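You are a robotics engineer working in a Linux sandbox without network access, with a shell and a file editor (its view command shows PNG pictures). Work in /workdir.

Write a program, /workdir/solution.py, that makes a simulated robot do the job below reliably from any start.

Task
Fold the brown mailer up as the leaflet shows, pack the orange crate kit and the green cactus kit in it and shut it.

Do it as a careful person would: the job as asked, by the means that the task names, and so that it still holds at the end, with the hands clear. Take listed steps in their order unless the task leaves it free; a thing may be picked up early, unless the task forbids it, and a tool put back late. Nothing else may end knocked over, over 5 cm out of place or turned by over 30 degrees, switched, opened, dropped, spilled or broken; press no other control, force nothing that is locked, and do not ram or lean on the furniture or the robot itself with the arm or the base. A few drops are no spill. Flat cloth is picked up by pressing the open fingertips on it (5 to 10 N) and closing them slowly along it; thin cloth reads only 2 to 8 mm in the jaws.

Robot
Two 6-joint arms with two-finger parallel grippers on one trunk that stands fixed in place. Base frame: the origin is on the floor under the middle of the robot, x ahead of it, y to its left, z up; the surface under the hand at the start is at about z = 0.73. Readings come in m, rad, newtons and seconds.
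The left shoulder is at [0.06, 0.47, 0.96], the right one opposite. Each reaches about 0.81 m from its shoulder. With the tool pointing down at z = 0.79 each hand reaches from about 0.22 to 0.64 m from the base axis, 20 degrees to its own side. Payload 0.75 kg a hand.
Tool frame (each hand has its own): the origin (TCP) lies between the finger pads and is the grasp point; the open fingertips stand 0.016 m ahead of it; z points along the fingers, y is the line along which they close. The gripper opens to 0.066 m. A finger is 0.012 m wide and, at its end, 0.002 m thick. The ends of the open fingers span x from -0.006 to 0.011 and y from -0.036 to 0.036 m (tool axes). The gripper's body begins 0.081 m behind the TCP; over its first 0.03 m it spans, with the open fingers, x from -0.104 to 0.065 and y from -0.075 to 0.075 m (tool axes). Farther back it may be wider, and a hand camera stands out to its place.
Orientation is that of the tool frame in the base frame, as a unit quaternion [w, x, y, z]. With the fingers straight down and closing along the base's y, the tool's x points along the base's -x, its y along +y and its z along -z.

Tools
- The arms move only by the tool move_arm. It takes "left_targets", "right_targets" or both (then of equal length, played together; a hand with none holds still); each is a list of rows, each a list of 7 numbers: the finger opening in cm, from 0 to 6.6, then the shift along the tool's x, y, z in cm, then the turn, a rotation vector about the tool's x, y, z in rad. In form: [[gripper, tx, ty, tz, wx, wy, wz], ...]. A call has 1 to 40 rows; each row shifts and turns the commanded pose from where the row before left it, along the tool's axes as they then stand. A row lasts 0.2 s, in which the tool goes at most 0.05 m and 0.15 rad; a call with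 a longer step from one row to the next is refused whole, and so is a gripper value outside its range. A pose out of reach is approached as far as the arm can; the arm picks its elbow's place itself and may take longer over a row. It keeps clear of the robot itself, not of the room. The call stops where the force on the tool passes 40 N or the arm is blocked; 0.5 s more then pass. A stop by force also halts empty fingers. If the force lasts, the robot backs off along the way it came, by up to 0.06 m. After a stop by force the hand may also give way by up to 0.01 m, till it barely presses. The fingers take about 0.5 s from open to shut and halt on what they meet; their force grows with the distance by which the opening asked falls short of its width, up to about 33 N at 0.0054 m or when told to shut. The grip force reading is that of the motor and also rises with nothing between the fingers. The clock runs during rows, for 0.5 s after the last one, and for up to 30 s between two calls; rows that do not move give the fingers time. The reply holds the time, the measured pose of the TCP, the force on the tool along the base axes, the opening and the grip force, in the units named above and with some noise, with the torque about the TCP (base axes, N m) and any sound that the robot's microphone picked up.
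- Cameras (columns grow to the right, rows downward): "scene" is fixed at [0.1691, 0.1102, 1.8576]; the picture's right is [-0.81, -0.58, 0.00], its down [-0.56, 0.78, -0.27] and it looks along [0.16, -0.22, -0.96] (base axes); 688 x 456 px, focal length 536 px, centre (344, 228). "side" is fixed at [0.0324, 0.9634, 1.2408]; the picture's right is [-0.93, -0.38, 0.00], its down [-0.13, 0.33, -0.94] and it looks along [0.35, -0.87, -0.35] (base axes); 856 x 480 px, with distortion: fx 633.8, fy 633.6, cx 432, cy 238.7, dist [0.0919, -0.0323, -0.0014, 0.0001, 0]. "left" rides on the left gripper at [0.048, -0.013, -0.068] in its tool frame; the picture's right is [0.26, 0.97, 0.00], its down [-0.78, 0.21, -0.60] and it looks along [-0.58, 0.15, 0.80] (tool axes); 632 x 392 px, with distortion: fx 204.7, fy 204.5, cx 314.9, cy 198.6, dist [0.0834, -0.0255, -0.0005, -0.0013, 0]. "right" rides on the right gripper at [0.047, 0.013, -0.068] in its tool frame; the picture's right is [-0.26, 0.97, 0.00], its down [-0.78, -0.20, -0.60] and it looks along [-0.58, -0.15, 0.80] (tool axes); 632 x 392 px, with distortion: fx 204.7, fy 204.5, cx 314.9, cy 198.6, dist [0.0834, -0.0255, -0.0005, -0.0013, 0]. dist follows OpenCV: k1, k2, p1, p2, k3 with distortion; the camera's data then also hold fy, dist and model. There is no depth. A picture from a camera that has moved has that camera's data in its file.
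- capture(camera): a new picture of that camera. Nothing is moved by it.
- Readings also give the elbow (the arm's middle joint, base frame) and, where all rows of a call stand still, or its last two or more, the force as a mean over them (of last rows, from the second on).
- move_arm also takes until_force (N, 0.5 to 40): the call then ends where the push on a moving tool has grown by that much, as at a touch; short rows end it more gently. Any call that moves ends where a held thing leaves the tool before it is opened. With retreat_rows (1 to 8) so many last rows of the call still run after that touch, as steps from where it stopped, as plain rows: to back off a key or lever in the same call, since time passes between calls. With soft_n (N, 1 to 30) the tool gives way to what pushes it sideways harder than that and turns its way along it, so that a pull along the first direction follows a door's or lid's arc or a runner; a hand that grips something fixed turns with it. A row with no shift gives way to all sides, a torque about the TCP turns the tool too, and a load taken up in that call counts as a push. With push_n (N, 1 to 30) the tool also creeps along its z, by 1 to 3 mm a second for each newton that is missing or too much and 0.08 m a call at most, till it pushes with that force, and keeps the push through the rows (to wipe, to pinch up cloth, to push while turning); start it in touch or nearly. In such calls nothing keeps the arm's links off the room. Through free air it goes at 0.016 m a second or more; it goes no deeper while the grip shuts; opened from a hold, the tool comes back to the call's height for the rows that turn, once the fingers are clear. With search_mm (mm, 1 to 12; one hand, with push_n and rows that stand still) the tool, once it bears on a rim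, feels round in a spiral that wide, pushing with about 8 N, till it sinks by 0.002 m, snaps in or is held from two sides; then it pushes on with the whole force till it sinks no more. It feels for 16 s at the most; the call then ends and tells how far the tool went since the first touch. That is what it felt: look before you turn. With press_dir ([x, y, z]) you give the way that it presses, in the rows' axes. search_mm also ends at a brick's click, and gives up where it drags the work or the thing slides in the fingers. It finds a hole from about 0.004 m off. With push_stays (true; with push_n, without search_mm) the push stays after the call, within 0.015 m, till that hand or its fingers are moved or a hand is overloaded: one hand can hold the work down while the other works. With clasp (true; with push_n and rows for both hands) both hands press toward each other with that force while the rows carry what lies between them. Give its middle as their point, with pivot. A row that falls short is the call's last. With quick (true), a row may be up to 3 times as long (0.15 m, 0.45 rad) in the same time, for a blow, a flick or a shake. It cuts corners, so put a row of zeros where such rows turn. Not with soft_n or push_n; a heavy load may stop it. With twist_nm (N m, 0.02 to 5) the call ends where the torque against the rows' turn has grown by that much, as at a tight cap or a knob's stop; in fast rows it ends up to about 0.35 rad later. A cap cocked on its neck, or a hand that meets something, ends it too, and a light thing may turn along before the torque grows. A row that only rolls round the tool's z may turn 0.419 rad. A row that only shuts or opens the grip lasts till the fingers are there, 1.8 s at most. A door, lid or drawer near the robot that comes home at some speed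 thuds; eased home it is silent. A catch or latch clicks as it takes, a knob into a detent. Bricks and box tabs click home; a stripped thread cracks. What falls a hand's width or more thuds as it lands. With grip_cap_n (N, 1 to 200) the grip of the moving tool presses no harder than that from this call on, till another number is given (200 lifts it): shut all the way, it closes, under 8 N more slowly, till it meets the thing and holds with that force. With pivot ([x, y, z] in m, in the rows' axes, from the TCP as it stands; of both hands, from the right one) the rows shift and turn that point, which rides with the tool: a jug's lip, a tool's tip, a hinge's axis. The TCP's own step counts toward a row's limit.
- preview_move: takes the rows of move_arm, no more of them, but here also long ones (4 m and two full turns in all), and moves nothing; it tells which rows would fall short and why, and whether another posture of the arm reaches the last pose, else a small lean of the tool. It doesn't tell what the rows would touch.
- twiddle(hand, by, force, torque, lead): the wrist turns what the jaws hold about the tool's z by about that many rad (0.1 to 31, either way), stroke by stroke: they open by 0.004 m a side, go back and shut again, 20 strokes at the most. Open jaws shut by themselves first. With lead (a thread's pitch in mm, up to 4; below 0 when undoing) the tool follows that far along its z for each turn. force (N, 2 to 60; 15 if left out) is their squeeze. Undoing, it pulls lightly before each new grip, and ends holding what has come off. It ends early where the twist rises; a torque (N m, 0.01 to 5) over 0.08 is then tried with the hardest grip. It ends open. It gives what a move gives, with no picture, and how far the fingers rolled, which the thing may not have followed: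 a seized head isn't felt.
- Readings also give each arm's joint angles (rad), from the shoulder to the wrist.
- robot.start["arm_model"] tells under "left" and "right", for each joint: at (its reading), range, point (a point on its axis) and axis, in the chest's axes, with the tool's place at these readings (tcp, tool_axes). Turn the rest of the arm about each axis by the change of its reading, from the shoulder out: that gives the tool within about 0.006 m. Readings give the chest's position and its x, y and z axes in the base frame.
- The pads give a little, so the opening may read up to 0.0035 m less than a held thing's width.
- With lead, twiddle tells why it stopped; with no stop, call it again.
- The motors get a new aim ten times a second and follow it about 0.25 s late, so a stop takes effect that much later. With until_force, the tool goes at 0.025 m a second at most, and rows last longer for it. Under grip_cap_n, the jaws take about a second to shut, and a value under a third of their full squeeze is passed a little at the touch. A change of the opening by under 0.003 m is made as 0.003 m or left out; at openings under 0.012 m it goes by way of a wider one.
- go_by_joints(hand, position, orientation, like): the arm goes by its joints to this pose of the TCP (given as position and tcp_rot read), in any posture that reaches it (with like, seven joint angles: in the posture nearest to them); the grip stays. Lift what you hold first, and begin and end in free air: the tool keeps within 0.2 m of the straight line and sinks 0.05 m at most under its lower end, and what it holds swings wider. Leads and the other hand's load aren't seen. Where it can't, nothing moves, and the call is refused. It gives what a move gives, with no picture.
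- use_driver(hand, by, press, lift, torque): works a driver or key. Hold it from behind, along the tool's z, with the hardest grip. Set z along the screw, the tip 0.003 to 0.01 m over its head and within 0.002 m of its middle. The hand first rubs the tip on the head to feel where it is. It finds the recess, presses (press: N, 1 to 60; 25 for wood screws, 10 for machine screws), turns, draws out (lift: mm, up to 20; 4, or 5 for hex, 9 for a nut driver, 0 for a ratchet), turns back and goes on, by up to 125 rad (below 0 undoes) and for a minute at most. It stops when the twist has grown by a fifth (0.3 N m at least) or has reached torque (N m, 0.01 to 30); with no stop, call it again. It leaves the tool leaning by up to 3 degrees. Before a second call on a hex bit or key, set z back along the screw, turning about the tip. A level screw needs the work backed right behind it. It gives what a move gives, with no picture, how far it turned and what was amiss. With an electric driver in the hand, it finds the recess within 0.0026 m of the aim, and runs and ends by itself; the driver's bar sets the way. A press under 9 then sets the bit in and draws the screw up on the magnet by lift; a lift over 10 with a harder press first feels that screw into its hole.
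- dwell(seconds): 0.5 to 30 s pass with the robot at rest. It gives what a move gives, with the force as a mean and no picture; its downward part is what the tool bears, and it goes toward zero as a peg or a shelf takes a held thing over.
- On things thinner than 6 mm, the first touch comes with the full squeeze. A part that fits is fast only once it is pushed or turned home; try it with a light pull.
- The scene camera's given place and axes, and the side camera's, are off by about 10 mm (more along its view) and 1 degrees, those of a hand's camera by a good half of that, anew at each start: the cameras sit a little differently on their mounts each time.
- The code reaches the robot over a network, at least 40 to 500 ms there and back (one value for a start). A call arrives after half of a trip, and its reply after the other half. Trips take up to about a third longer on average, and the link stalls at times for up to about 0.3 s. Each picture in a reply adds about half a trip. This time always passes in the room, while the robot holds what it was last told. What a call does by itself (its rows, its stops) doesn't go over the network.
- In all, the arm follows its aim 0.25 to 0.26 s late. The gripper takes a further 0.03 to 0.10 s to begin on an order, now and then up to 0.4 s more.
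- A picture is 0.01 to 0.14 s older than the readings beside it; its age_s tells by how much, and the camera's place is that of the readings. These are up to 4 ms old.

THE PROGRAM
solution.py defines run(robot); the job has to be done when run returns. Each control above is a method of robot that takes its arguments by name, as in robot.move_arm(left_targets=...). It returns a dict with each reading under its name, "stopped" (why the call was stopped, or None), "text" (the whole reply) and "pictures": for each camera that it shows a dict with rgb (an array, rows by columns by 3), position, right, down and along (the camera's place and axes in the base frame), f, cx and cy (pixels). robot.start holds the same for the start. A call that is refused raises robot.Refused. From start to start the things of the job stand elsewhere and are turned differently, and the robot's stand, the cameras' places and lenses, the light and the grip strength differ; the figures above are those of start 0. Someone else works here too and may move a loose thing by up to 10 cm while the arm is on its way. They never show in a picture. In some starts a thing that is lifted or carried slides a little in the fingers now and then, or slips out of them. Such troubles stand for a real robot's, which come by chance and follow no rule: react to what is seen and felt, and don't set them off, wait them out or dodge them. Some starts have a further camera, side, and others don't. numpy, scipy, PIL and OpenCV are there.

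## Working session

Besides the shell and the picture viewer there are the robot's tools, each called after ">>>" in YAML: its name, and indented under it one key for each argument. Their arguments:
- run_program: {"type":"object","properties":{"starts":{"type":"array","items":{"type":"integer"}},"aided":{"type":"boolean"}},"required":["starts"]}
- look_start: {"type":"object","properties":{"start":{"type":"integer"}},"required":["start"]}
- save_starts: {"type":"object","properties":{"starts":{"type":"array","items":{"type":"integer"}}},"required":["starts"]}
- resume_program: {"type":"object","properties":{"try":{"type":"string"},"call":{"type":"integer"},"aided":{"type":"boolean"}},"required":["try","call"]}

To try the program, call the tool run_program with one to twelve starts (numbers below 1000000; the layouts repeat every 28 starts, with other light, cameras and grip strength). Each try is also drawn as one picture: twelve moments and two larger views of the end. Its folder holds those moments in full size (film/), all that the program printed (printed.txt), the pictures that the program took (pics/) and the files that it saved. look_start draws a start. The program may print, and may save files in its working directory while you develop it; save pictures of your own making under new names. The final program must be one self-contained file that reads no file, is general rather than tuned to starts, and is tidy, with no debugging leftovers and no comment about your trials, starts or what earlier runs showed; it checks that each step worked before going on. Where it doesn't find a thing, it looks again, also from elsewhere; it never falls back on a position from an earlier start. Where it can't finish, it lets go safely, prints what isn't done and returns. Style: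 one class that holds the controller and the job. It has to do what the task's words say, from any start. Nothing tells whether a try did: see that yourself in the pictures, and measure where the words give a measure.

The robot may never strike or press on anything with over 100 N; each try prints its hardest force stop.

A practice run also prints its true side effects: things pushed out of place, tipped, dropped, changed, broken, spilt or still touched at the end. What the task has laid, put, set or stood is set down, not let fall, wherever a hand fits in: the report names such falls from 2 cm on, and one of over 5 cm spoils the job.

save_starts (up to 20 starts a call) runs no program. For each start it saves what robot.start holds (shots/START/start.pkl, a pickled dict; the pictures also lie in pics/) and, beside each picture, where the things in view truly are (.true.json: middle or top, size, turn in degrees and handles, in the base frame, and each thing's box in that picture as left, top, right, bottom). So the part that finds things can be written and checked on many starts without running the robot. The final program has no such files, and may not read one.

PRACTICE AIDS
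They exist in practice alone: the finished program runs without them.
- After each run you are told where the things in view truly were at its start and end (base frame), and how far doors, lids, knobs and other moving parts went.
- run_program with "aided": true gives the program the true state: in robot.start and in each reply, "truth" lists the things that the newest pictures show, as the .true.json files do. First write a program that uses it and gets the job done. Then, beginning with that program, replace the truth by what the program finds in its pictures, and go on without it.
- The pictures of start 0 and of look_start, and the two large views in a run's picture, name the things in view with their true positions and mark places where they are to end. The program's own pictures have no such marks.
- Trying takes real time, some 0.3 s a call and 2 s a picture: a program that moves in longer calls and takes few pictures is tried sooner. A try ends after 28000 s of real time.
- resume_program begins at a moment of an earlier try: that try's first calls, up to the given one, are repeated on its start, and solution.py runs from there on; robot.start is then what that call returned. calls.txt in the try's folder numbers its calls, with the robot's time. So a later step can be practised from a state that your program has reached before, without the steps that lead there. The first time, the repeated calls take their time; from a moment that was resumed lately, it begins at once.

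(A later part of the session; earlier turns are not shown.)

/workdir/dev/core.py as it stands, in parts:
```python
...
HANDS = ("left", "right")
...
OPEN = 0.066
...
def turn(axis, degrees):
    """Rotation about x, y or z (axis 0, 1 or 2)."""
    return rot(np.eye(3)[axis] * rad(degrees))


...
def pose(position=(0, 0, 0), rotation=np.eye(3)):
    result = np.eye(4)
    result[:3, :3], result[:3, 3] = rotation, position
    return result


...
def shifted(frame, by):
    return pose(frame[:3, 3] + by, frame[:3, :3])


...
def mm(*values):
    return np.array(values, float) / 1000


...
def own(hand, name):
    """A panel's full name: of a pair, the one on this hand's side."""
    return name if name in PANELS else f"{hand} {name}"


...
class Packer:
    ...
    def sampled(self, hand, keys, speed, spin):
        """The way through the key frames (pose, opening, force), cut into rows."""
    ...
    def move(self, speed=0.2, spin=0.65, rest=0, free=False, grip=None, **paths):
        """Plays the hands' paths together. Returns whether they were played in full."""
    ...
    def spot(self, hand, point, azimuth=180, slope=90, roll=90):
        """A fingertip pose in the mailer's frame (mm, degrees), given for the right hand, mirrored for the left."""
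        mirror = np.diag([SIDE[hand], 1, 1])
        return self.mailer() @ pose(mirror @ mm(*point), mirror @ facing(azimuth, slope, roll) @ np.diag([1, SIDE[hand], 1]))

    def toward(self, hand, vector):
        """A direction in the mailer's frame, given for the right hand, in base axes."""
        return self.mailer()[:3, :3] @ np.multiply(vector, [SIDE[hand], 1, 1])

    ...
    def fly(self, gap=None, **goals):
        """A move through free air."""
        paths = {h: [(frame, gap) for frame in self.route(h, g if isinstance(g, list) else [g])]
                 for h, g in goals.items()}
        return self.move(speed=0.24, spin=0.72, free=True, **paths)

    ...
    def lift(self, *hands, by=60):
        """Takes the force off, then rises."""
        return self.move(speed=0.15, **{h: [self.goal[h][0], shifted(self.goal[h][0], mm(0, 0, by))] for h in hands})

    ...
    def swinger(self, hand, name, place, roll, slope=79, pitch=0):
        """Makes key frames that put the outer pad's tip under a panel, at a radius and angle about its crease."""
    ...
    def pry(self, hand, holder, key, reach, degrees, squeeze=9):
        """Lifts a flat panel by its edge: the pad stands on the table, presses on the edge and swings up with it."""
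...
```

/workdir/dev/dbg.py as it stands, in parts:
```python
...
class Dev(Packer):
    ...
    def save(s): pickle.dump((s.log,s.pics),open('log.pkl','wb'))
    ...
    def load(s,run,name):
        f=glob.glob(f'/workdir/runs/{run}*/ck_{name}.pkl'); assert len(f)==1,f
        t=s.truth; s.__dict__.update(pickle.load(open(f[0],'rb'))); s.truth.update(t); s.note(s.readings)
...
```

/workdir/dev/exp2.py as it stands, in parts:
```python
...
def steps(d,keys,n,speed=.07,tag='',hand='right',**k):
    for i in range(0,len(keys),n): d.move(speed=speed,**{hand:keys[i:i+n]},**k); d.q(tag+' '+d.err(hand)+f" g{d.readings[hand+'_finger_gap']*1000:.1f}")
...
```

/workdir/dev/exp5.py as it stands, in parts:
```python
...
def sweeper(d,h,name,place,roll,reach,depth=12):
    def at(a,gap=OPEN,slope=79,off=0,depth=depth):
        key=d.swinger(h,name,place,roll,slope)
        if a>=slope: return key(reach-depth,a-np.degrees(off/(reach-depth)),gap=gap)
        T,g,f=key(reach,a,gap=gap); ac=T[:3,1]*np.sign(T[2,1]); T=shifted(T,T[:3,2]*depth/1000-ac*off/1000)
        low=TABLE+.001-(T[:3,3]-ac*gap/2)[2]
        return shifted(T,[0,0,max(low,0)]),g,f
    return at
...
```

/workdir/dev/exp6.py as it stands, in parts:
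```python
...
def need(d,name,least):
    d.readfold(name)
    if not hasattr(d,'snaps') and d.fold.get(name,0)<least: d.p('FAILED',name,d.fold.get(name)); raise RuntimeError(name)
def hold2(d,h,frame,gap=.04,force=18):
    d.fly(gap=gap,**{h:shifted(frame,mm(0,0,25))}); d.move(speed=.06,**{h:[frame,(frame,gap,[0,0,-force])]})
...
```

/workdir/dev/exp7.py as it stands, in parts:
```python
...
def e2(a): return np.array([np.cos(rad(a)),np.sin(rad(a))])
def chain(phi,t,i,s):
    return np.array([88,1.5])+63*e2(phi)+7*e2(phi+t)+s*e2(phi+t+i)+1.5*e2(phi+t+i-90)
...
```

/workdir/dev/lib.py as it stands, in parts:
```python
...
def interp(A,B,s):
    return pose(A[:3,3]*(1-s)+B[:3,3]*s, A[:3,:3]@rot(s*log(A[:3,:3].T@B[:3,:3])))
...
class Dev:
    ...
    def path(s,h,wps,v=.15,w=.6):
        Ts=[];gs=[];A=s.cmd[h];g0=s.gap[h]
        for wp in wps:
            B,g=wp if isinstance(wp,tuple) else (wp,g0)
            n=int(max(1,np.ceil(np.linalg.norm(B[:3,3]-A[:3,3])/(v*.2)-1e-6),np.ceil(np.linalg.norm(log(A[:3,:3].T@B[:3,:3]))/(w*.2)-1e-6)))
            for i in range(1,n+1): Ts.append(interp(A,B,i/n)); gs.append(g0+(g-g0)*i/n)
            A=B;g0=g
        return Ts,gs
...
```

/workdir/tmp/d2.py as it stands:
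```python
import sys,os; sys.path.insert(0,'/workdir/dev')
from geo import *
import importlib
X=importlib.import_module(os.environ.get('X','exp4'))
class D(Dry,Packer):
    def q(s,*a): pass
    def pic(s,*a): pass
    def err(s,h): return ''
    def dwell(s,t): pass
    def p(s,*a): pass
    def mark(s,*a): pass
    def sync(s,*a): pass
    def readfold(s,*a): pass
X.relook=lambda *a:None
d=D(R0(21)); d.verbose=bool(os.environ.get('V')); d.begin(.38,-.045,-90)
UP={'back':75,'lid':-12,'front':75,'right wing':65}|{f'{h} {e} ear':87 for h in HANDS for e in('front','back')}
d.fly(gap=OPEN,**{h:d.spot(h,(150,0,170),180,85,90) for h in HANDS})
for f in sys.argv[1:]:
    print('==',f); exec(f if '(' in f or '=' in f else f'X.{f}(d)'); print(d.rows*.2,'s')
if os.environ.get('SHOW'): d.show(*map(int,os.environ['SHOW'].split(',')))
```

```bash
cd /workdir
sed -n '/^def sweeper/,/^def [a-r,t-z]/p' dev/exp5.py | head -20; sed -n '/^def both/,/^def /p' dev/exp4.py | head; cat > dev/exp8.py <<'E'
from exp7 import *
def G(d,h): return f"g{d.readings[h+'_finger_gap']*1000:.1f} f{d.readings[h+'_grasp_force']} "
def stand(d,h,holder=(8,-8,180,68,180),top=100):
    o=HANDS[h=='left']; d.sync()
    d.fly(gap=OPEN,**{h:d.spot(h,(190,0,110),180,79,90),o:d.spot(o,(holder[0]+5,holder[1],100),*holder[2:])})
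    hold2(d,o,d.spot(o,(*holder[:2],3),*holder[2:]))
    d.pry(h,o,d.swinger(h,'inner',0,90),62,78,10); d.q('released'); need(d,own(h,'inner'),15)
    at=sweeper(d,h,'inner',0,90,62,14)
    d.move(speed=.1,**{h:[at(25,off=10,depth=-10),at(25,off=10)]})
    steps(d,[at(a) for a in np.linspace(28,top,8)],8,hand=h)
    d.move(speed=.12,**{h:[at(a) for a in (75,50)]+[at(45,depth=-25)]}); d.fold[own(h,'inner')]=52
    d.fly(gap=OPEN,**{h:d.spot(h,(200,-10,75),180,70,90)}); d.q('L'); d.mark(h+'stood')
def K(d,h,phi,t,i,s,slope,gap=None,F=(0,0),y=-10):
    A=chain(phi,t,i,s)
    if gap is None:
        n=e2(phi-90); gap=(1.5-(A-[88,1.5])@n)/(e2(slope-90)@n)
    m=A+gap/2*e2(slope-90)
    return d.spot(h,(m[0],y,m[1]),180,slope,90)@pose(rotation=turn(1,np.interp(slope,[55,75],[0,-15]))),gap/1000,d.toward(h,[F[0],0,F[1]])
def braced(d,h,keys,n,tag,**k):
    o=HANDS[h=='left']; T,g,F=d.goal[o]; F=F*[0,0,1]
    for j in range(0,len(keys),n):
        rows=d.sampled(h,keys[j:j+n],.08,.6)
        d.move(speed=1,spin=9,**{h:rows,o:[(T,g,F-.8*r[2]*[1,1,0]) for r in rows]},**k); d.q(tag+' '+G(d,h)+d.err(h))
def ridge(d,h):
    d.sync(); k=lambda *a,**kw:K(d,h,*a,**kw)
    T=k(0,0,60,16,46,0)[0]
    d.fly(gap=0,**{h:[d.spot(h,(225,-10,60),180,50,90),shifted(T,d.toward(h,mm(35,0,0)))]}); d.fold[own(h,'inner')]=0
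    braced(d,h,[k(0,5,68,15,46,0,(-1,0)),k(0,14,82,15,46,0,(-5,0))]+[k(p,14+p/6,86,16,46-p/9,0,-5.5*e2(p)) for p in (10,20,35,50,65,80)],2,'rise')
    braced(d,h,[k(88,35,88,17,36,22,(0,-7)),k(89,55,70,17,36,None,(0,-12)),k(90,88,38,18,36,None,(0,-18))],1,'ridge',rest=2); d.pic(h); d.mark(h+'ridge')
    braced(d,h,[k(90,88,i,s,sl,None,(0,-f)) for i,s,sl,f in((50,22,50,10),(60,30,60,5),(72,38,72,4),(82,44,83,4),(92,48,90,4))],1,'in',rest=1)
    T,g,F=d.goal[h]; d.move(rest=3,**{h:(T,0,F)}); d.q('shut '+G(d,h)); d.mark(h+'shut')
    d.move(speed=.05,rest=3,**{h:[(T,g) for g in (.016,.022,.03)]}); d.q('opened '+G(d,h)); d.pic(h); d.mark(h+'opened')
E
X=exp8 python3 tmp/d2.py "d.readings['right_grasp_force']=0; d.fold=dict(UP)" "X.stand(d,'right')" "X.ridge(d,'right')" 2>&1 | tail -30
```

```text
def sweeper(d,h,name,place,roll,reach,depth=12):
    def at(a,gap=OPEN,slope=79,off=0,depth=depth):
        key=d.swinger(h,name,place,roll,slope)
        if a>=slope: return key(reach-depth,a-np.degrees(off/(reach-depth)),gap=gap)
        T,g,f=key(reach,a,gap=gap); ac=T[:3,1]*np.sign(T[2,1]); T=shifted(T,T[:3,2]*depth/1000-ac*off/1000)
        low=TABLE+.001-(T[:3,3]-ac*gap/2)[2]
        return shifted(T,[0,0,max(low,0)]),g,f
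    return at
def front(d,top=146):
def both(d,hand,holder,keys,n,tag='',brace=.8,**k):
    frame,gap,force=d.goal[holder]; force=force*[0,0,1]
    for i in range(0,len(keys),n):
        K=keys[i:i+n]; ok=d.move(**{hand:K,holder:[(frame,gap,force-brace*x[2]*[1,1,0]) for x in K]},**k); d.q(f'{tag} {d.err(hand)} {d.err(holder)}')
        if not ok: return False
    return True
def swing(d,hand,holder,name,place,roll,reach,top,table,n=4,squeeze=9):
== d.readings['right_grasp_force']=0; d.fold=dict(UP)
1.6 s
== X.stand(d,'right')
22.400000000000002 s
== X.ridge(d,'right')
19 ridge:29>braced:23 rl 1 r.f-/rfe=-0
20 ridge:29>braced:23 rl 1 r.f-/rfe=1
21 ridge:29>braced:23 rl 1 r.f-/rfe=0
22 ridge:30>braced:23 rl 3 r.f-/rfe=0
23 ridge:30>braced:23 rl 2 r.f-/rfe=1
24 ridge:30>braced:23 rl 3 r.f-/rfe=0 r.d405/rw=-0
25 ridge:30>braced:23 rl 2 HANDS 13 cmd 41 r.f-/rfe=0 r.d405/rw=-1
26 ridge:30>braced:23 rl 2 HANDS 7 cmd 27 r.f-/rfe=0 r.d405/rw=-1
27 ridge:31 r 1 HANDS 7 cmd 27 r.f+/rfe=0 r.f-/rfe=-1 r.d405/rw=-1
28 ridge:32 r 3 HANDS 7 cmd 30 r.f-/rfe=3 r.d405/rw=-1
42.400000000000006 s
```

```bash
cd /workdir; sed -i 's/holder=(8,-8,180,68,180),top=100/holder=(2,-8,180,64,180),top=100/; s/F=(0,0),y=-10/F=(0,0),y=-13/' dev/exp8.py
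cat > solution.py <<'E'
import sys; sys.path.insert(0,'/workdir/dev')
from dbg import *
import exp8 as X
def run(robot):
    d=Dev(robot)
    try: d.load('034_start49','repushed'); d.ncall=134; d.lift('left',by=30); X.stand(d,'right'); X.ridge(d,'right')
    except RuntimeError: pass
    finally: d.save()
E
cat dev/L
```

```text
#!/bin/bash
# L run [from] [to]: compact log
f=$(ls -d /workdir/runs/$(printf %03d ${1%%_*})_*${2:-}* | head -1)/log.txt
sed -E 's/ r\[[^]]*\]//g; s/\[ +/[/g; s/ +/ /g; s/ \]/]/g; s/ 0\.73[12] / /' $f | cut -c1-230 | sed -n "${3:-1},${4:-400}p"
```

>>> resume_program:
  try: "034_start49"
  call: 134
  aided: true

```text
start 49: the program ran to its end; ended at 313 s after 30 calls; force stops 0; side effects: mailer is still touched; mailer right side is still touched; mailer right inner is still touched; picture: runs/036_start49/film.png
truly, at the start (base frame, m): brown mailer middle [0.297, -0.045, 0.731], turned -93.0 degrees; orange crate kit middle [0.491, 0.193, 0.738], turned -96.0 degrees; brown mailer inside top [0.301, -0.046, 0.733], turned -93.0 degrees; green cactus kit middle [0.346, 0.296, 0.739], turned -103.0 degrees; pink-potted cactus middle [0.43, 0.365, 0.753], turned -81.0 degrees; blue-potted cactus middle [0.49, 0.365, 0.745], turned -63.0 degrees; yellow-potted cactus middle [0.49, 0.425, 0.747], turned -72.0 degrees; red-potted cactus middle [0.43, 0.425, 0.745], turned -90.0 degrees; white-potted cactus middle [0.55, 0.365, 0.749], turned -45.0 degrees; black-potted cactus middle [0.55, 0.425, 0.753], turned -54.0 degrees; bare slate base middle [0.487, 0.55, 0.738], turned -90.0 degrees; brown mailer front wall middle [0.209, -0.04, 0.731], turned to 0.0 degrees (shut 90.0, open 0.0); brown mailer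 right outer wall middle [0.29, -0.165, 0.731], turned to -0.0 degrees (shut 90.0, open 0.0); brown mailer back wall middle [0.385, -0.051, 0.731], turned to -0.0 degrees (shut 90.0, open 0.0); brown mailer right front ear middle [0.204, -0.15, 0.731], turned to -0.0 degrees (shut 90.0, open 0.0); brown mailer right wall top middle [0.288, -0.2, 0.731], turned to 0.0 degrees (shut 90.0, open 0.0)
truly, at the end (base frame, m): brown mailer middle [0.403, -0.04, 0.731], turned -103.0 degrees; orange crate kit middle [0.52, 0.199, 0.738], turned -69.0 degrees; brown mailer inside top [0.407, -0.041, 0.733], turned -103.0 degrees; green cactus kit middle [0.346, 0.296, 0.739], turned -103.0 degrees; brown mailer right outer wall middle [0.387, -0.108, 0.757], turned to 126.3 degrees (shut 90.0, open 0.0); brown mailer right wall top middle [0.392, -0.088, 0.785], turned to 1.1 degrees (shut 90.0, open 0.0); brown mailer right inner wall middle [0.399, -0.057, 0.799], turned to 31.4 degrees (shut 90.0, open 0.0); brown mailer right front ear middle [0.317, -0.085, 0.759], turned to 153.2 degrees (shut 90.0, open 0.0); brown mailer front wall middle [0.323, -0.022, 0.75], turned to 37.6 degrees (shut 90.0, open 0.0); brown mailer right back ear middle [0.461, -0.118, 0.759], turned to 151.4 degrees (shut 90.0, open 0.0); brown mailer back wall middle [0.483, -0.058, 0.75], turned to 36.6 degrees (shut 90.0, open 0.0); brown mailer left outer wall middle [0.429, 0.077, 0.732], turned to 0.8 degrees (shut 90.0, open 0.0); brown mailer left front ear middle [0.348, 0.085, 0.749], turned to -3.7 degrees (shut 90.0, open 0.0); brown mailer left back ear middle [0.506, 0.049, 0.749], turned to -1.0 degrees (shut 90.0, open 0.0); brown mailer left wall top middle [0.437, 0.111,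 0.732], turned to -0.0 degrees (shut 90.0, open 0.0); brown mailer right lid wing middle [0.526, -0.162, 0.811], turned to 50.8 degrees (shut 90.0, open 0.0)
truly, parts that move: brown mailer front wall turns from 90 (shut) to 0 (open) degrees: 0 at the start, 0 to 67.8 on the way, 37.6 at the end; brown mailer right outer wall turns from 90 (shut) to 0 (open) degrees: -0 at the start, -0 to 126.3 on the way, 126.3 at the end; brown mailer back wall turns from 90 (shut) to 0 (open) degrees: -0 at the start, -0 to 73.6 on the way, 36.6 at the end; brown mailer right front ear turns from 90 (shut) to 0 (open) degrees: -0 at the start, -0 to 156.4 on the way, 153.2 at the end; brown mailer right wall top turns from 90 (shut) to 0 (open) degrees: 0 at the start, -1.6 to 13.8 on the way, 1.1 at the end; brown mailer left outer wall turns from 90 (shut) to 0 (open) degrees: 0 at the start, 0 to 0.8 on the way, 0.8 at the end; brown mailer left front ear turns from 90 (shut) to 0 (open) degrees: -4.5 at the start, -4.5 to -3.7 on the way, -3.7 at the end; brown mailer left back ear turns from 90 (shut) to 0 (open) degrees: -1.1 at the start, -1.1 to -1 on the way, -1 at the end
```

```bash
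cd /workdir; dev/L 36 | sed -E 's/ (lbe|lfe|lid|rlw|low)=[-0-9]+//g' | cut -c1-220
```

```text
141 278s pressed | 0.402 -0.041 -103.0 0 bw=73 fw=68 rbe=83 rfe=64 riw=-1 row=1 rwt=-1
 l e[0.6 -2.6 1.5] F[8.4 7.9 19.1] | r e[0.4 0.8 2.5] F[-8.4 -17.7 13.5]
142 281s pried | 0.402 -0.041 -103.0 0 bw=73 fw=68 rbe=83 rfe=64 riw=16 rwt=-2
 l e[0.1 -2.7 2.] F[-2.2 6.7 18.2] | r e[-6.3 -3.6 -8.] F[-5.6 -5.7 1.9]
143 283s released | 0.402 -0.041 -103.0 0 bw=73 fw=68 rbe=83 rfe=64 riw=16 rwt=-2
145 287s r e[1.5 -7.9 -0.4] F[-6.3 -8.2 3.6] g65.9 | 0.402 -0.041 -103.0 0 bw=73 fw=68 rbe=83 rfe=64 riw=68 row=8 rwt=14
147 290s L | 0.402 -0.041 -103.0 0 bw=73 fw=68 rbe=83 rfe=64 riw=32 rwt=1
CHECKPOINT rightstood call 147 clock 289.8
149 293s rise g0.0 f24.8 r e[0. 1.3 3.9] F[-1. -5.1 -7.] | 0.402 -0.041 -103.0 0 bw=73 fw=68 rbe=83 rfe=64 riw=45 row=18 rwt=6
150 294s rise g0.0 f24.4 r e[-0.5 3.3 3.8] F[0.2 -5.5 -4.5] | 0.402 -0.041 -103.0 0 bw=73 fw=68 rbe=83 rfe=64 riw=32 row=41 rwt=3
151 296s rise g0.0 f24.7 r e[-2.5 0.4 0.9] F[-1.3 -3.8 -2.7] | 0.402 -0.041 -103.0 0 bw=73 fw=68 rbe=83 rfe=79 riw=32 row=67 rwt=2
152 297s rise g0.0 f24.6 r e[-3.5 -4.1 -5.] F[-5.3 -6. 8.2] | 0.402 -0.041 -103.0 0 bw=73 fw=68 rbe=103 rfe=100 riw=32 row=94 rwt=1
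153 299s ridge g21.7 f0.1 r e[-3. -9.6 -12.1] F[-2.8 -5.8 5.6] | 0.402 -0.041 -103.0 0 bw=69 fw=66 rbe=134 rfe=127 riw=32 row=101 rwt=1
154 300s ridge g36.5 f0.0 r e[-2.2 -15.2 -19.2] F[-0.6 -3.3 5.] | 0.402 -0.041 -103.0 0 bw=67 fw=65 rbe=128 rfe=125 riw=32 row=101 rwt=1
155 301s ridge g39.2 f0.1 r e[-4.1 -21.5 -23.] F[-7.4 -13.3 22.5] | 0.402 -0.041 -103.0 0 bw=66 fw=65 rbe=110 rfe=109 riw=32 row=97 rwt=1
CHECKPOINT rightridge call 156 clock 301.2
157 303s in g30.5 f0.1 r e[-3.4 -22.1 -22.4] F[-2.7 -6.9 -9.4] | 0.402 -0.041 -103.0 0 bw=65 fw=65 rbe=107 rfe=107 riw=32 row=97 rwt=1
158 304s in g30.1 f0.0 r e[-2.1 -19.4 -13.9] F[-2.9 -11.4 -3.7] | 0.403 -0.04 -103.0 0 bw=62 fw=63 rbe=130 rfe=131 riw=32 row=104 rwt=1
159 306s in g24.1 f0.0 r e[0.5 -13.5 -2.8] F[-8.4 -14.5 15.7] | 0.403 -0.04 -103.0 0 bw=58 fw=59 rbe=149 rfe=152 riw=32 row=111 rwt=1
160 308s in g17.1 f0.1 r e[2.3 -6.6 5.1] F[-9. -12.5 17.8] | 0.403 -0.04 -103.0 0 bw=55 fw=56 rbe=153 rfe=154 riw=32 row=114 rwt=1
161 309s in g9.4 f0.0 r e[4.2 2. 9.4] F[-5.9 -8.1 19.6] | 0.403 -0.04 -103.0 0 bw=52 fw=53 rbe=154 rfe=156 riw=32 row=116 rwt=1
162 311s shut g0.0 f23.6 | 0.402 -0.04 -103.0 0 bw=51 fw=52 rbe=151 rfe=152 riw=32 row=115 rwt=1
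CHECKPOINT rightshut call 162 clock 310.7
163 313s opened g28.7 f0.0 | 0.403 -0.04 -103.0 0 bw=38 fw=39 rbe=153 rfe=154 riw=32 row=126 rwt=1
CHECKPOINT rightopened call 164 clock 312.6
```

```bash
cd /workdir; cat >> dev/exp8.py <<'E'
def press(d,h,sl=38):
    d.sync(); k=lambda *a,**kw:K(d,h,*a,**kw); o=HANDS[h=='left']
    T,g,_=k(48,0,86,26,sl,40)
    d.fly(gap=g,**{h:[d.spot(h,(190,-13,110),180,45,90),T@pose(mm(0,0,-35))]}); d.fold[own(h,'outer')]=0
    braced(d,h,[k(48,0,86,26,sl,40),k(60,0,92,26,sl,40),k(75,2,100,25,sl),k(88,4,106,24,sl)],2,'up'); d.mark(h+'up')
    braced(d,h,[k(90,6,118,24,sl,None,(0,-3))]+[k(90,t,128-t,22,sl,None,(0,-f)) for t,f in((12,10),(20,16),(40,20),(70,22),(90,24))],1,'ridge',rest=2); d.pic(h); d.pic(o); d.mark(h+'ridge')
E
X=exp8 python3 tmp/d2.py "d.readings['right_grasp_force']=0; d.fold=dict(UP)" "X.hold2(d,'left',d.spot('left',(36,-8,3),180,76,180))" "X.press(d,'right')" 2>&1 | tail -12
cat > solution.py <<'E'
import sys; sys.path.insert(0,'/workdir/dev')
from dbg import *
import exp8 as X
def run(robot):
    d=Dev(robot)
    try: d.load('028_start49','repushed'); d.ncall=151; d.q(str(d.goal['left'][1:])); X.press(d,'right')
    except RuntimeError: pass
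    finally: d.save()
E
which gcc cc clang tcc g++; python3 -c "import numba" 2>&1
```

```text
1.6 s
== X.hold2(d,'left',d.spot('left',(36,-8,3),180,76,180))
6.4 s
== X.press(d,'right')
6 press:37>braced:23 rl 3 r.f-/rfe=1
7 press:38>braced:23 rl 1 r.f-/rfe=1
8 press:38>braced:23 rl 1 r.f-/rfe=0
9 press:38>braced:23 rl 1 r.f-/rfe=1
10 press:38>braced:23 rl 1 r.f-/rfe=0
11 press:38>braced:23 rl 1 r.f-/rfe=1
12 press:38>braced:23 rl 1 r.f-/rfe=1
18.2 s
Traceback (most recent call last):
  File "<string>", line 1, in <module>
    import numba
ModuleNotFoundError: No module named 'numba'which: no gcc in (/usr/local/sbin:/usr/local/bin:/usr/sbin:/usr/bin:/sbin:/bin)
which: no cc in (/usr/local/sbin:/usr/local/bin:/usr/sbin:/usr/bin:/sbin:/bin)
which: no clang in (/usr/local/sbin:/usr/local/bin:/usr/sbin:/usr/bin:/sbin:/bin)
which: no tcc in (/usr/local/sbin:/usr/local/bin:/usr/sbin:/usr/bin:/sbin:/bin)
which: no g++ in (/usr/local/sbin:/usr/local/bin:/usr/sbin:/usr/bin:/sbin:/bin)
```

>>> resume_program:
  try: "028_start49"
  call: 151
  aided: true

```text
start 49: the program ran to its end; ended at 299 s after 11 calls; force stops 0; side effects: mailer is still touched; mailer right side is still touched; mailer right inner is still touched; picture: runs/037_start49/film.png
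truly, at the start (base frame, m): brown mailer middle [0.297, -0.045, 0.731], turned -93.0 degrees; orange crate kit middle [0.491, 0.193, 0.738], turned -96.0 degrees; brown mailer inside top [0.301, -0.046, 0.733], turned -93.0 degrees; green cactus kit middle [0.346, 0.296, 0.739], turned -103.0 degrees; pink-potted cactus middle [0.43, 0.365, 0.753], turned -81.0 degrees; blue-potted cactus middle [0.49, 0.365, 0.745], turned -63.0 degrees; yellow-potted cactus middle [0.49, 0.425, 0.747], turned -72.0 degrees; red-potted cactus middle [0.43, 0.425, 0.745], turned -90.0 degrees; white-potted cactus middle [0.55, 0.365, 0.749], turned -45.0 degrees; black-potted cactus middle [0.55, 0.425, 0.753], turned -54.0 degrees; bare slate base middle [0.487, 0.55, 0.738], turned -90.0 degrees; brown mailer front wall middle [0.209, -0.04, 0.731], turned to 0.0 degrees (shut 90.0, open 0.0); brown mailer right outer wall middle [0.29, -0.165, 0.731], turned to -0.0 degrees (shut 90.0, open 0.0); brown mailer back wall middle [0.385, -0.051, 0.731], turned to -0.0 degrees (shut 90.0, open 0.0); brown mailer right front ear middle [0.204, -0.15, 0.731], turned to -0.0 degrees (shut 90.0, open 0.0); brown mailer right wall top middle [0.288, -0.2, 0.731], turned to 0.0 degrees (shut 90.0, open 0.0)
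truly, at the end (base frame, m): brown mailer middle [0.407, -0.044, 0.731], turned -98.0 degrees; orange crate kit middle [0.51, 0.195, 0.738], turned -78.0 degrees; brown mailer inside top [0.411, -0.044, 0.733], turned -98.0 degrees; green cactus kit middle [0.346, 0.296, 0.739], turned -103.0 degrees; brown mailer right outer wall middle [0.395, -0.131, 0.763], turned to 90.1 degrees (shut 90.0, open 0.0); brown mailer right inner wall middle [0.398, -0.109, 0.778], turned to 126.1 degrees (shut 90.0, open 0.0); brown mailer right front ear middle [0.359, -0.123, 0.765], turned to 89.6 degrees (shut 90.0, open 0.0); brown mailer right wall top middle [0.395, -0.131, 0.798], turned to 12.0 degrees (shut 90.0, open 0.0); brown mailer front wall middle [0.346, -0.036, 0.762], turned to 81.5 degrees (shut 90.0, open 0.0); brown mailer left outer wall middle [0.423, 0.075, 0.732], turned to 0.0 degrees (shut 90.0, open 0.0); brown mailer left front ear middle [0.359, 0.073, 0.761], turned to -4.5 degrees (shut 90.0, open 0.0); brown mailer back wall middle [0.47, -0.053, 0.762], turned to 75.9 degrees (shut 90.0, open 0.0); brown mailer left back ear middle [0.485, 0.056, 0.761], turned to -1.0 degrees (shut 90.0, open 0.0); brown mailer left wall top middle [0.428, 0.109, 0.732], turned to -0.0 degrees (shut 90.0, open 0.0); brown mailer right lid wing middle [0.472, -0.148, 0.85], turned to 41.6 degrees (shut 90.0, open 0.0); brown mailer left inner wall middle [0.432, 0.143, 0.732], turned to -0.0 degrees (shut 90.0, open 0.0)
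truly, parts that move: brown mailer front wall turns from 90 (shut) to 0 (open) degrees: 0 at the start, 0 to 90.3 on the way, 81.5 at the end; brown mailer right outer wall turns from 90 (shut) to 0 (open) degrees: -0 at the start, -0 to 90.3 on the way, 90.1 at the end; brown mailer back wall turns from 90 (shut) to 0 (open) degrees: -0 at the start, -0 to 84 on the way, 75.9 at the end; brown mailer right front ear turns from 90 (shut) to 0 (open) degrees: -0 at the start, -0 to 89.8 on the way, 89.6 at the end; brown mailer right wall top turns from 90 (shut) to 0 (open) degrees: 0 at the start, -0.5 to 12 on the way, 12 at the end; brown mailer right inner wall turns from 90 (shut) to 0 (open) degrees: 81.5 at the start, 81.5 to 127.4 on the way, 126.1 at the end; brown mailer left outer wall turns from 90 (shut) to 0 (open) degrees: 0 at the start, 0 to 0 on the way, 0 at the end; brown mailer left front ear turns from 90 (shut) to 0 (open) degrees: -4.5 at the start, -4.5 to -4.5 on the way, -4.5 at the end
```

```bash
cd /workdir; dev/L 37 | sed -E 's/ (lbe|lfe|lid|rlw|low)=[-0-9]+//g' | cut -c1-220
```

```text
151 285s (np.float64(0.04), array([0., 0., -18.])) | 0.407 -0.044 -98.0 0 bw=76 fw=84 rbe=83 rfe=81 riw=87 rwt=1
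153 288s up g39.5 f0.1 r e[1. 1.2 0.4] F[-5.1 -4.6 3.] | 0.407 -0.044 -98.0 0 bw=76 fw=83 rbe=83 rfe=82 riw=94 row=54 rwt=1
154 290s up g38.9 f0.7 r e[2.2 -2.1 0.4] F[-5. -5.6 5.4] | 0.407 -0.044 -98.0 0 bw=75 fw=82 rbe=88 rfe=88 riw=106 row=84 rwt=3
CHECKPOINT rightup call 154 clock 289.6
155 291s ridge g37.0 f2.8 r e[2.5 -0.5 1.1] F[-4. -5.6 9.7] | 0.407 -0.044 -98.0 0 bw=75 fw=82 rbe=92 rfe=89 riw=116 row=88 rwt=4
156 292s ridge g34.9 f3.4 r e[2.8 -0.5 -0.5] F[3.7 2.8 3.1] | 0.407 -0.044 -98.0 0 bw=75 fw=82 rbe=89 rfe=89 riw=121 row=88 rwt=3
157 294s ridge g35.8 f6.2 r e[2.9 0.1 -5.2] F[-2.9 0.5 14.2] | 0.407 -0.044 -98.0 0 bw=76 fw=82 rbe=90 rfe=90 riw=127 row=90 rwt=9
158 295s ridge g42.3 f7.3 r e[2. -0.5 -8.] F[-1.5 1.8 17.9] | 0.407 -0.044 -98.0 0 bw=76 fw=82 rbe=90 rfe=90 riw=127 row=90 rwt=11
159 296s ridge g42.8 f9.3 r e[2.2 0.6 -7.1] F[-1.9 0.3 21.9] | 0.407 -0.044 -98.0 0 bw=76 fw=82 rbe=90 rfe=90 riw=127 row=90 rwt=11
160 298s ridge g46.2 f12.2 r e[2. 1.9 -8.4] F[0.8 3.3 22.7] | 0.407 -0.044 -98.0 0 bw=76 fw=82 rbe=90 rfe=90 riw=126 row=90 rwt=12
CHECKPOINT rightridge call 162 clock 298.0
```

```bash
cd /workdir; grep ridge runs/037_start49/log.txt | cut -c1-110; ls runs/037_start49 runs/037_start49/film; python3 dev/tile.py 037_start49 '*right,*left' 2 1264; sed -n '1,60p' dev/geo.py | cut -c1-260
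```

```text
155 291s ridge g37.0 f2.8 r e[ 2.5 -0.5  1.1] r[ 0.1 -0.1 -0.3] F[-4.  -5.6  9.7] | 0.407 -0.044 0.731 -98.0 0
156 292s ridge g34.9 f3.4 r e[ 2.8 -0.5 -0.5] r[-0.9 -0.6 -0.4] F[3.7 2.8 3.1] | 0.407 -0.044 0.731 -98.0 0 bw
157 294s ridge g35.8 f6.2 r e[ 2.9  0.1 -5.2] r[-1.3 -0.6 -0.7] F[-2.9  0.5 14.2] | 0.407 -0.044 0.731 -98.0 0
158 295s ridge g42.3 f7.3 r e[ 2.  -0.5 -8. ] r[-2.  -0.3 -0.6] F[-1.5  1.8 17.9] | 0.407 -0.044 0.731 -98.0 0
159 296s ridge g42.8 f9.3 r e[ 2.2  0.6 -7.1] r[-2.4 -0.5 -0.8] F[-1.9  0.3 21.9] | 0.407 -0.044 0.731 -98.0 0
160 298s ridge g46.2 f12.2 r e[ 2.   1.9 -8.4] r[-2.5 -0.7 -0.8] F[ 0.8  3.3 22.7] | 0.407 -0.044 0.731 -98.0 
CHECKPOINT rightridge call 162 clock 298.0
runs/037_start49:
calls.txt
ck_rightridge.pkl
ck_rightup.pkl
film
film.png
log.pkl
log.txt
p_00_right.png
p_01_left.png
pics
printed.txt
solution.py

runs/037_start49/film:
00_260s.png
01_260s.png
02_277s.png
03_277s.png
04_277s.png
05_277s.png
06_292s.png
07_292s.png
08_292s.png
09_292s.png
10_299s.png
11_299s.png
"""dry run: kinematics and clearances of the job's paths, no simulator"""
import pickle,os
from core import *
import core
from scipy.spatial import cKDTree
np.set_printoptions(precision=1,suppress=True,linewidth=190)
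def boxpts(x,y,z,step=8):
    g=[np.linspace(a,b,max(2,int((b-a)/step)+1)) for a,b in(x,y,z)]
    P=np.stack(np.meshgrid(*g),-1).reshape(-1,3)
    return P[np.any([np.isin(P[:,i],(g[i][0],g[i][-1])) for i in range(3)],0)]
def parts(hand,gap):
    out={}
    for s,n in((1,'f+'),(-1,'f-')):
        P=[]
        for d in np.r_[0:30:2,30:98:5]:
            w=4.8+min(d,75)*.31; t=2+min(d,75)*.39
            for u in np.linspace(-1,1,5):
                P+= [(u*w,s*gap*500,-d),(u*max(4.8,w*.45),s*(gap*500+t),-d)]
        out[n]=np.array(P)
    out['rail']=boxpts((-23,17),(-75,75),(-131,-97))
    out['d405']=np.vstack([boxpts((-110,-62),(-22,22),(-166,-100)),boxpts((-62,-20),(-15,15),(-150,-125))])
    out['cam']=boxpts((34,60),np.array((-12,12))+13*SIDE[hand],(-104,-80))
    out['body']=boxpts((-25,25),(-30,30),(-230,-131),12)
    return {k:v/1000 for k,v in out.items()}
def panel_pts(name,step=.003):
    o=np.array(PANELS[name][3],np.float32)/1000; lo,hi=o.min(0),o.max(0)
    G=np.stack(np.meshgrid(*[np.linspace(a,b,int((b-a)/step)+2) for a,b in zip(lo,hi)]),-1).reshape(-1,2)
    G=G[[cv2.pointPolygonTest(o*1000,tuple(map(float,g*1000)),True)>-.1 for g in G]]
    return np.c_[G,np.full(len(G),.0015)]
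PP={n:panel_pts(n) for n in PANELS}; TREES={n:cKDTree(p) for n,p in PP.items()}
def clear(hand,T,gap,M,fold,lim=8,skip=()):
    res={}; F=panel_frames(fold)
    for k,P in parts(hand,gap).items():
        W=apply(T,P)
        if k[0]!='f':
            z=(W[:,2].min()-TABLE)*1000
            if z<lim: res[k,'table']=z
        d=np.hypot(np.maximum(W[:,0]-.18,0),np.maximum(W[:,2]-.835,0)).min()*1000
        if d<lim+5: res[k,'plate']=d
        for n in PANELS:
            if n in skip or (k[0]=='f' and np.allclose(F[n],np.eye(4))): continue
            d=TREES[n].query(apply(inv(M@F[n]),W),distance_upper_bound=.03)[0].min()*1000-1.5
            if d<(lim if k[0]!='f' else lim/2): res[k,n]=d
    return res
def hands_apart(A,B):
    a,b=[np.vstack([apply(T,p) for p in parts(h,g).values()]) for h,(T,g) in zip(HANDS,(A,B))]
    return cKDTree(a).query(b)[0].min()*1000
def draw(items,M,fold,views=((-90,35),(0,10),(-90,90)),size=520,scale=1000,centre=(0,.02,.08)):
    ims=[]; F=panel_frames(fold)
    for az,el in views:
        e=np.array([np.cos(rad(az))*np.cos(rad(el)),np.sin(rad(az))*np.cos(rad(el)),np.sin(rad(el))]); r=np.array([-np.sin(rad(az)),np.cos(rad(az)),0]); u=np.cross(e,r)
        px=lambda P:np.round(np.c_[(P-centre)@r,-(P-centre)@u]*scale+size/2).astype(np.int32)
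        im=np.full((size,size,3),255,np.uint8)
        for n in PANELS: cv2.polylines(im,[px(apply(F[n],corners(n,.0015)))],True,(30,90,160),1,cv2.LINE_AA)
        for h,T,g in items:
            for k,P in parts(h,g).items(): cv2.polylines(im,[cv2.convexHull(px(apply(inv(M)@T,P)))],True,(200,0,0) if h=='left' else (0,130,0),1,cv2.LINE_AA)
        ims.append(im)
    return np.hstack(ims)
class R0:
    class Refused(Exception): passTraceback (most recent call last):
  File "/workdir/dev/tile.py", line 16, in <module>
    r=lastrun() if sys.argv[1]=='-' else glob.glob(f'/workdir/runs/{int(sys.argv[1]):03d}_*')[0]
                                                                    ~~~^^^^^^^^^^^^^
ValueError: invalid literal for int() with base 10: '037_start49'
```

View /workdir/tmp/a.png

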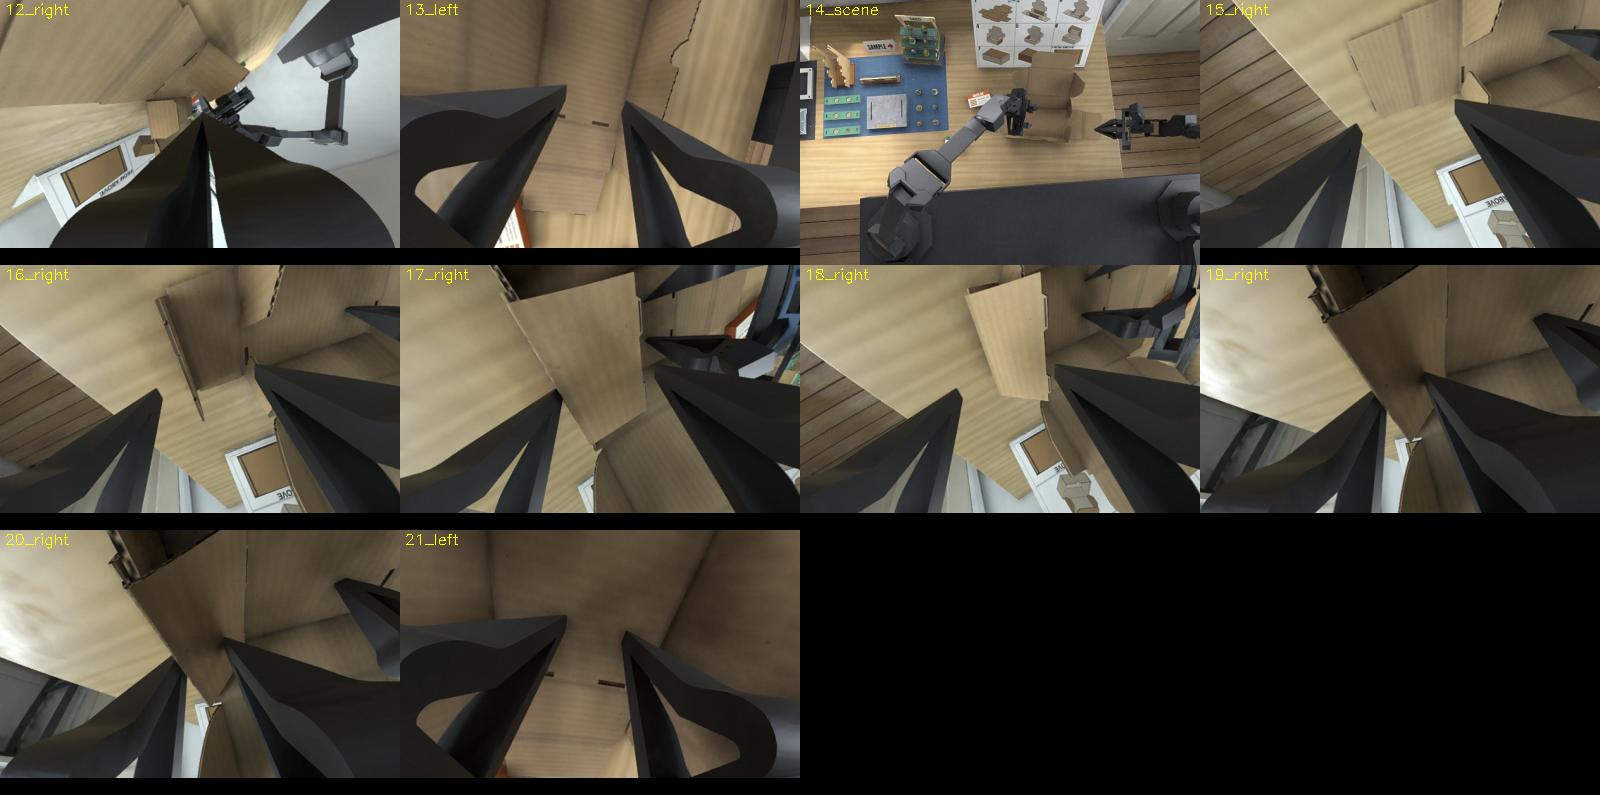

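```bash
cd /workdir; python3 dev/tile.py 37 '*right,*left' 2 632
```

```text
(no output)
```

View /workdir/tmp/a.png

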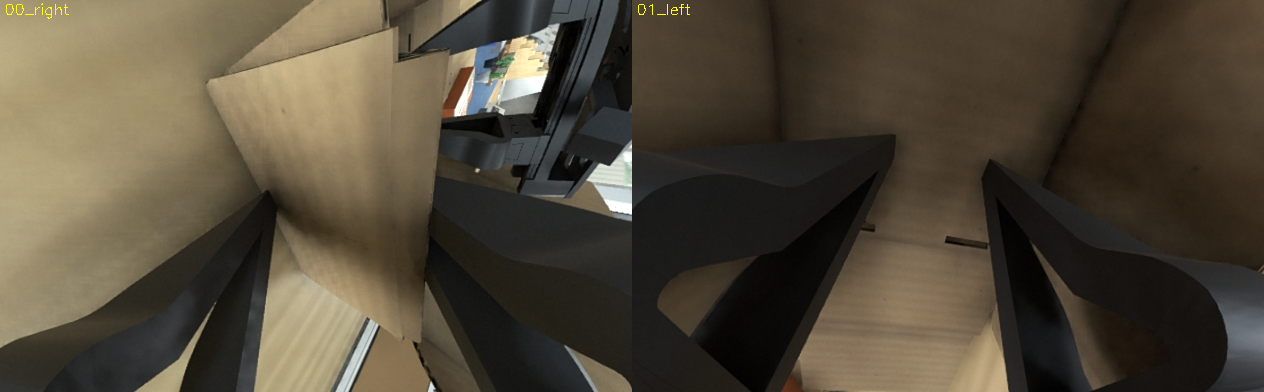

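```bash
cd /workdir; cat >> dev/exp8.py <<'E'
def press2(d,h,sl=27):
    k=lambda *a,**kw:K(d,h,*a,**kw); o=HANDS[h=='left']
    braced(d,h,[k(90,12,126,30,40,None,(0,-12)),k(90,25,125,34,52,None,(0,-14)),k(90,40,122,40,65,None,(0,-12)),k(90,55,118,46,80,None,(0,-6)),k(90,60,120,50,90,None,(0,-3))],1,'in',rest=1)
    T,g,F=d.goal[h]; d.move(rest=3,**{h:(T,0)}); d.q('shut '+G(d,h)); d.mark(h+'shut')
    braced(d,h,[k(90,55,118,46,82),k(90,45,110,36,65),k(90,35,100,24,45),k(90,28,88,16,sl)],2,'out'); d.mark(h+'out')
    braced(d,h,[k(90,t,120-t,16,sl,None,(0,-f)) for t,f in((40,10),(60,16),(80,20),(90,24))],1,'ridge',rest=2); d.pic(h); d.pic(o); d.mark(h+'ridge')
E
X=exp8 python3 tmp/d2.py "d.readings['right_grasp_force']=0; d.fold=dict(UP)" "X.hold2(d,'left',d.spot('left',(36,-8,3),180,76,180))" "X.press(d,'right')" "X.press2(d,'right')" 2>&1 | tail -n +13 | grep -v 'rfe=[-0-9]*$'
cat > solution.py <<'E'
import sys; sys.path.insert(0,'/workdir/dev')
from dbg import *
import exp8 as X
def run(robot):
    d=Dev(robot)
    try: d.load('037_start49','rightridge'); d.ncall=162; X.press2(d,'right')
    except RuntimeError: pass
    finally: d.save()
E
```

```text
18.2 s
== X.press2(d,'right')
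15 press2:41>braced:23 rl 3 r.f+/rfe=2 r.f-/rfe=1 r.d405/rw=5
16 press2:41>braced:23 rl 3 r.f+/rfe=2 r.f-/rfe=1 r.d405/rw=-0
17 press2:41>braced:23 rl 2 HANDS 16 cmd 37 r.f+/rfe=3 r.f-/rfe=0 r.d405/rw=-1
18 press2:42 r 1 HANDS 16 cmd 38 r.f+/rfe=-0 r.f-/rfe=-1 r.d405/rw=-1
19 press2:43>braced:23 rl 5 r.f+/rfe=2 r.f-/rfe=-1 r.d405/rw=-1
34.6 s
```

>>> resume_program:
  try: "037_start49"
  call: 162
  aided: true

```text
start 49: the program ran to its end; ended at 319 s after 14 calls; force stops 0; side effects: mailer is still touched; mailer right side is still touched; mailer right inner is still touched; picture: runs/038_start49/film.png
truly, at the start (base frame, m): brown mailer middle [0.297, -0.045, 0.731], turned -93.0 degrees; orange crate kit middle [0.491, 0.193, 0.738], turned -96.0 degrees; brown mailer inside top [0.301, -0.046, 0.733], turned -93.0 degrees; green cactus kit middle [0.346, 0.296, 0.739], turned -103.0 degrees; pink-potted cactus middle [0.43, 0.365, 0.753], turned -81.0 degrees; blue-potted cactus middle [0.49, 0.365, 0.745], turned -63.0 degrees; yellow-potted cactus middle [0.49, 0.425, 0.747], turned -72.0 degrees; red-potted cactus middle [0.43, 0.425, 0.745], turned -90.0 degrees; white-potted cactus middle [0.55, 0.365, 0.749], turned -45.0 degrees; black-potted cactus middle [0.55, 0.425, 0.753], turned -54.0 degrees; bare slate base middle [0.487, 0.55, 0.738], turned -90.0 degrees; brown mailer front wall middle [0.209, -0.04, 0.731], turned to 0.0 degrees (shut 90.0, open 0.0); brown mailer right outer wall middle [0.29, -0.165, 0.731], turned to -0.0 degrees (shut 90.0, open 0.0); brown mailer back wall middle [0.385, -0.051, 0.731], turned to -0.0 degrees (shut 90.0, open 0.0); brown mailer right front ear middle [0.204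, -0.15, 0.731], turned to -0.0 degrees (shut 90.0, open 0.0); brown mailer right wall top middle [0.288, -0.2, 0.731], turned to 0.0 degrees (shut 90.0, open 0.0)
truly, at the end (base frame, m): brown mailer middle [0.406, -0.045, 0.731], turned -98.0 degrees; orange crate kit middle [0.51, 0.195, 0.738], turned -78.0 degrees; brown mailer inside top [0.41, -0.045, 0.733], turned -98.0 degrees; green cactus kit middle [0.346, 0.296, 0.739], turned -103.0 degrees; brown mailer right outer wall middle [0.394, -0.134, 0.763], turned to 86.3 degrees (shut 90.0, open 0.0); brown mailer right inner wall middle [0.397, -0.108, 0.78], turned to 89.5 degrees (shut 90.0, open 0.0); brown mailer right wall top middle [0.394, -0.134, 0.797], turned to 43.3 degrees (shut 90.0, open 0.0); brown mailer right front ear middle [0.359, -0.125, 0.765], turned to 88.7 degrees (shut 90.0, open 0.0); brown mailer front wall middle [0.345, -0.037, 0.762], turned to 81.6 degrees (shut 90.0, open 0.0); brown mailer left outer wall middle [0.422, 0.074, 0.732], turned to 0.1 degrees (shut 90.0, open 0.0); brown mailer back wall middle [0.468, -0.053, 0.763], turned to 79.4 degrees (shut 90.0, open 0.0); brown mailer left front ear middle [0.358, 0.072, 0.761], turned to -4.5 degrees (shut 90.0, open 0.0); brown mailer left back ear middle [0.483, 0.056, 0.761], turned to -1.0 degrees (shut 90.0, open 0.0); brown mailer left wall top middle [0.427, 0.109, 0.732], turned to -0.0 degrees (shut 90.0, open 0.0); brown mailer right lid wing middle [0.462, -0.148, 0.851], turned to 40.8 degrees (shut 90.0, open 0.0); brown mailer lid middle [0.489, -0.056, 0.846], turned to -6.1 degrees (shut 90.0, open 0.0)
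truly, parts that move: brown mailer front wall turns from 90 (shut) to 0 (open) degrees: 0 at the start, 0 to 84.4 on the way, 81.6 at the end; brown mailer right outer wall turns from 90 (shut) to 0 (open) degrees: -0 at the start, -0 to 90.5 on the way, 86.3 at the end; brown mailer back wall turns from 90 (shut) to 0 (open) degrees: -0 at the start, -0 to 79.6 on the way, 79.4 at the end; brown mailer right front ear turns from 90 (shut) to 0 (open) degrees: -0 at the start, -0 to 90 on the way, 88.7 at the end; brown mailer right wall top turns from 90 (shut) to 0 (open) degrees: 0 at the start, 0 to 55.7 on the way, 43.3 at the end; brown mailer left outer wall turns from 90 (shut) to 0 (open) degrees: 0 at the start, 0 to 0.1 on the way, 0.1 at the end; brown mailer left front ear turns from 90 (shut) to 0 (open) degrees: -4.5 at the start, -4.5 to -4.5 on the way, -4.5 at the end; brown mailer left back ear turns from 90 (shut) to 0 (open) degrees: -1 at the start, -1 to -1 on the way, -1 at the end
```

```bash
cd /workdir; dev/L 38 | sed -E 's/ (lbe|lfe|lid|rlw|low)=[-0-9]+//g' | cut -c1-220
```

```text
163 300s in g42.4 f29.0 r e[0.8 1.5 -7.4] F[4.9 8.7 -3.2] | 0.406 -0.045 -98.0 0 bw=76 fw=82 rbe=90 rfe=90 riw=128 row=90 rwt=11
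164 301s in g32.2 f17.1 r e[0.6 1. -2.3] F[0.9 2.2 1.2] | 0.406 -0.045 -98.0 0 bw=76 fw=82 rbe=90 rfe=90 riw=126 row=90 rwt=19
165 303s in g25.3 f19.1 r e[1.7 0.6 4.4] F[1.2 -0.5 4.2] | 0.406 -0.045 -98.0 0 bw=77 fw=82 rbe=90 rfe=90 riw=123 row=90 rwt=29
166 305s in g18.2 f17.9 r e[2.4 1.3 7.7] F[-10. -10. 21.8] | 0.406 -0.045 -98.0 0 bw=78 fw=82 rbe=90 rfe=90 riw=123 row=90 rwt=41
167 307s in g12.7 f17.7 r e[2.8 1.7 9.7] F[-9.3 -10.4 20.1] | 0.406 -0.045 -98.0 0 bw=78 fw=82 rbe=90 rfe=90 riw=123 row=90 rwt=49
168 308s shut g8.3 f30.0 | 0.406 -0.045 -98.0 0 bw=79 fw=82 rbe=90 rfe=90 riw=123 row=90 rwt=56
CHECKPOINT rightshut call 168 clock 308.1
169 310s out g25.1 f0.1 r e[1.6 -1.5 0.5] F[4.6 3.5 -4.9] | 0.406 -0.045 -98.0 0 bw=80 fw=82 rbe=90 rfe=90 riw=119 row=90 rwt=36
170 313s out g44.0 f1.3 r e[1.5 -2.6 -1.8] F[0.9 -1.8 2.8] | 0.406 -0.045 -98.0 0 bw=78 fw=82 rbe=88 rfe=88 riw=93 row=84 rwt=26
CHECKPOINT rightout call 170 clock 312.6
171 314s ridge g44.9 f4.9 r e[2.6 -2.2 -3.7] F[-2.5 -0.8 12.3] | 0.406 -0.045 -98.0 0 bw=79 fw=82 rbe=88 rfe=89 riw=101 row=86 rwt=28
172 315s ridge g51.2 f7.9 r e[2.8 -2.1 -5.2] F[-1.8 -0.5 16.9] | 0.406 -0.045 -98.0 0 bw=79 fw=82 rbe=89 rfe=89 riw=101 row=86 rwt=31
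173 317s ridge g54.0 f9.5 r e[3.8 0. -6.5] F[-5. -0.4 24.8] | 0.406 -0.045 -98.0 0 bw=79 fw=82 rbe=88 rfe=89 riw=95 row=86 rwt=38
174 318s ridge g54.7 f12.8 r e[4.2 0.8 -6.6] F[-2.7 -0.1 29.1] | 0.406 -0.045 -98.0 0 bw=79 fw=82 rbe=89 rfe=89 riw=91 row=86 rwt=42
CHECKPOINT rightridge call 176 clock 318.5
```

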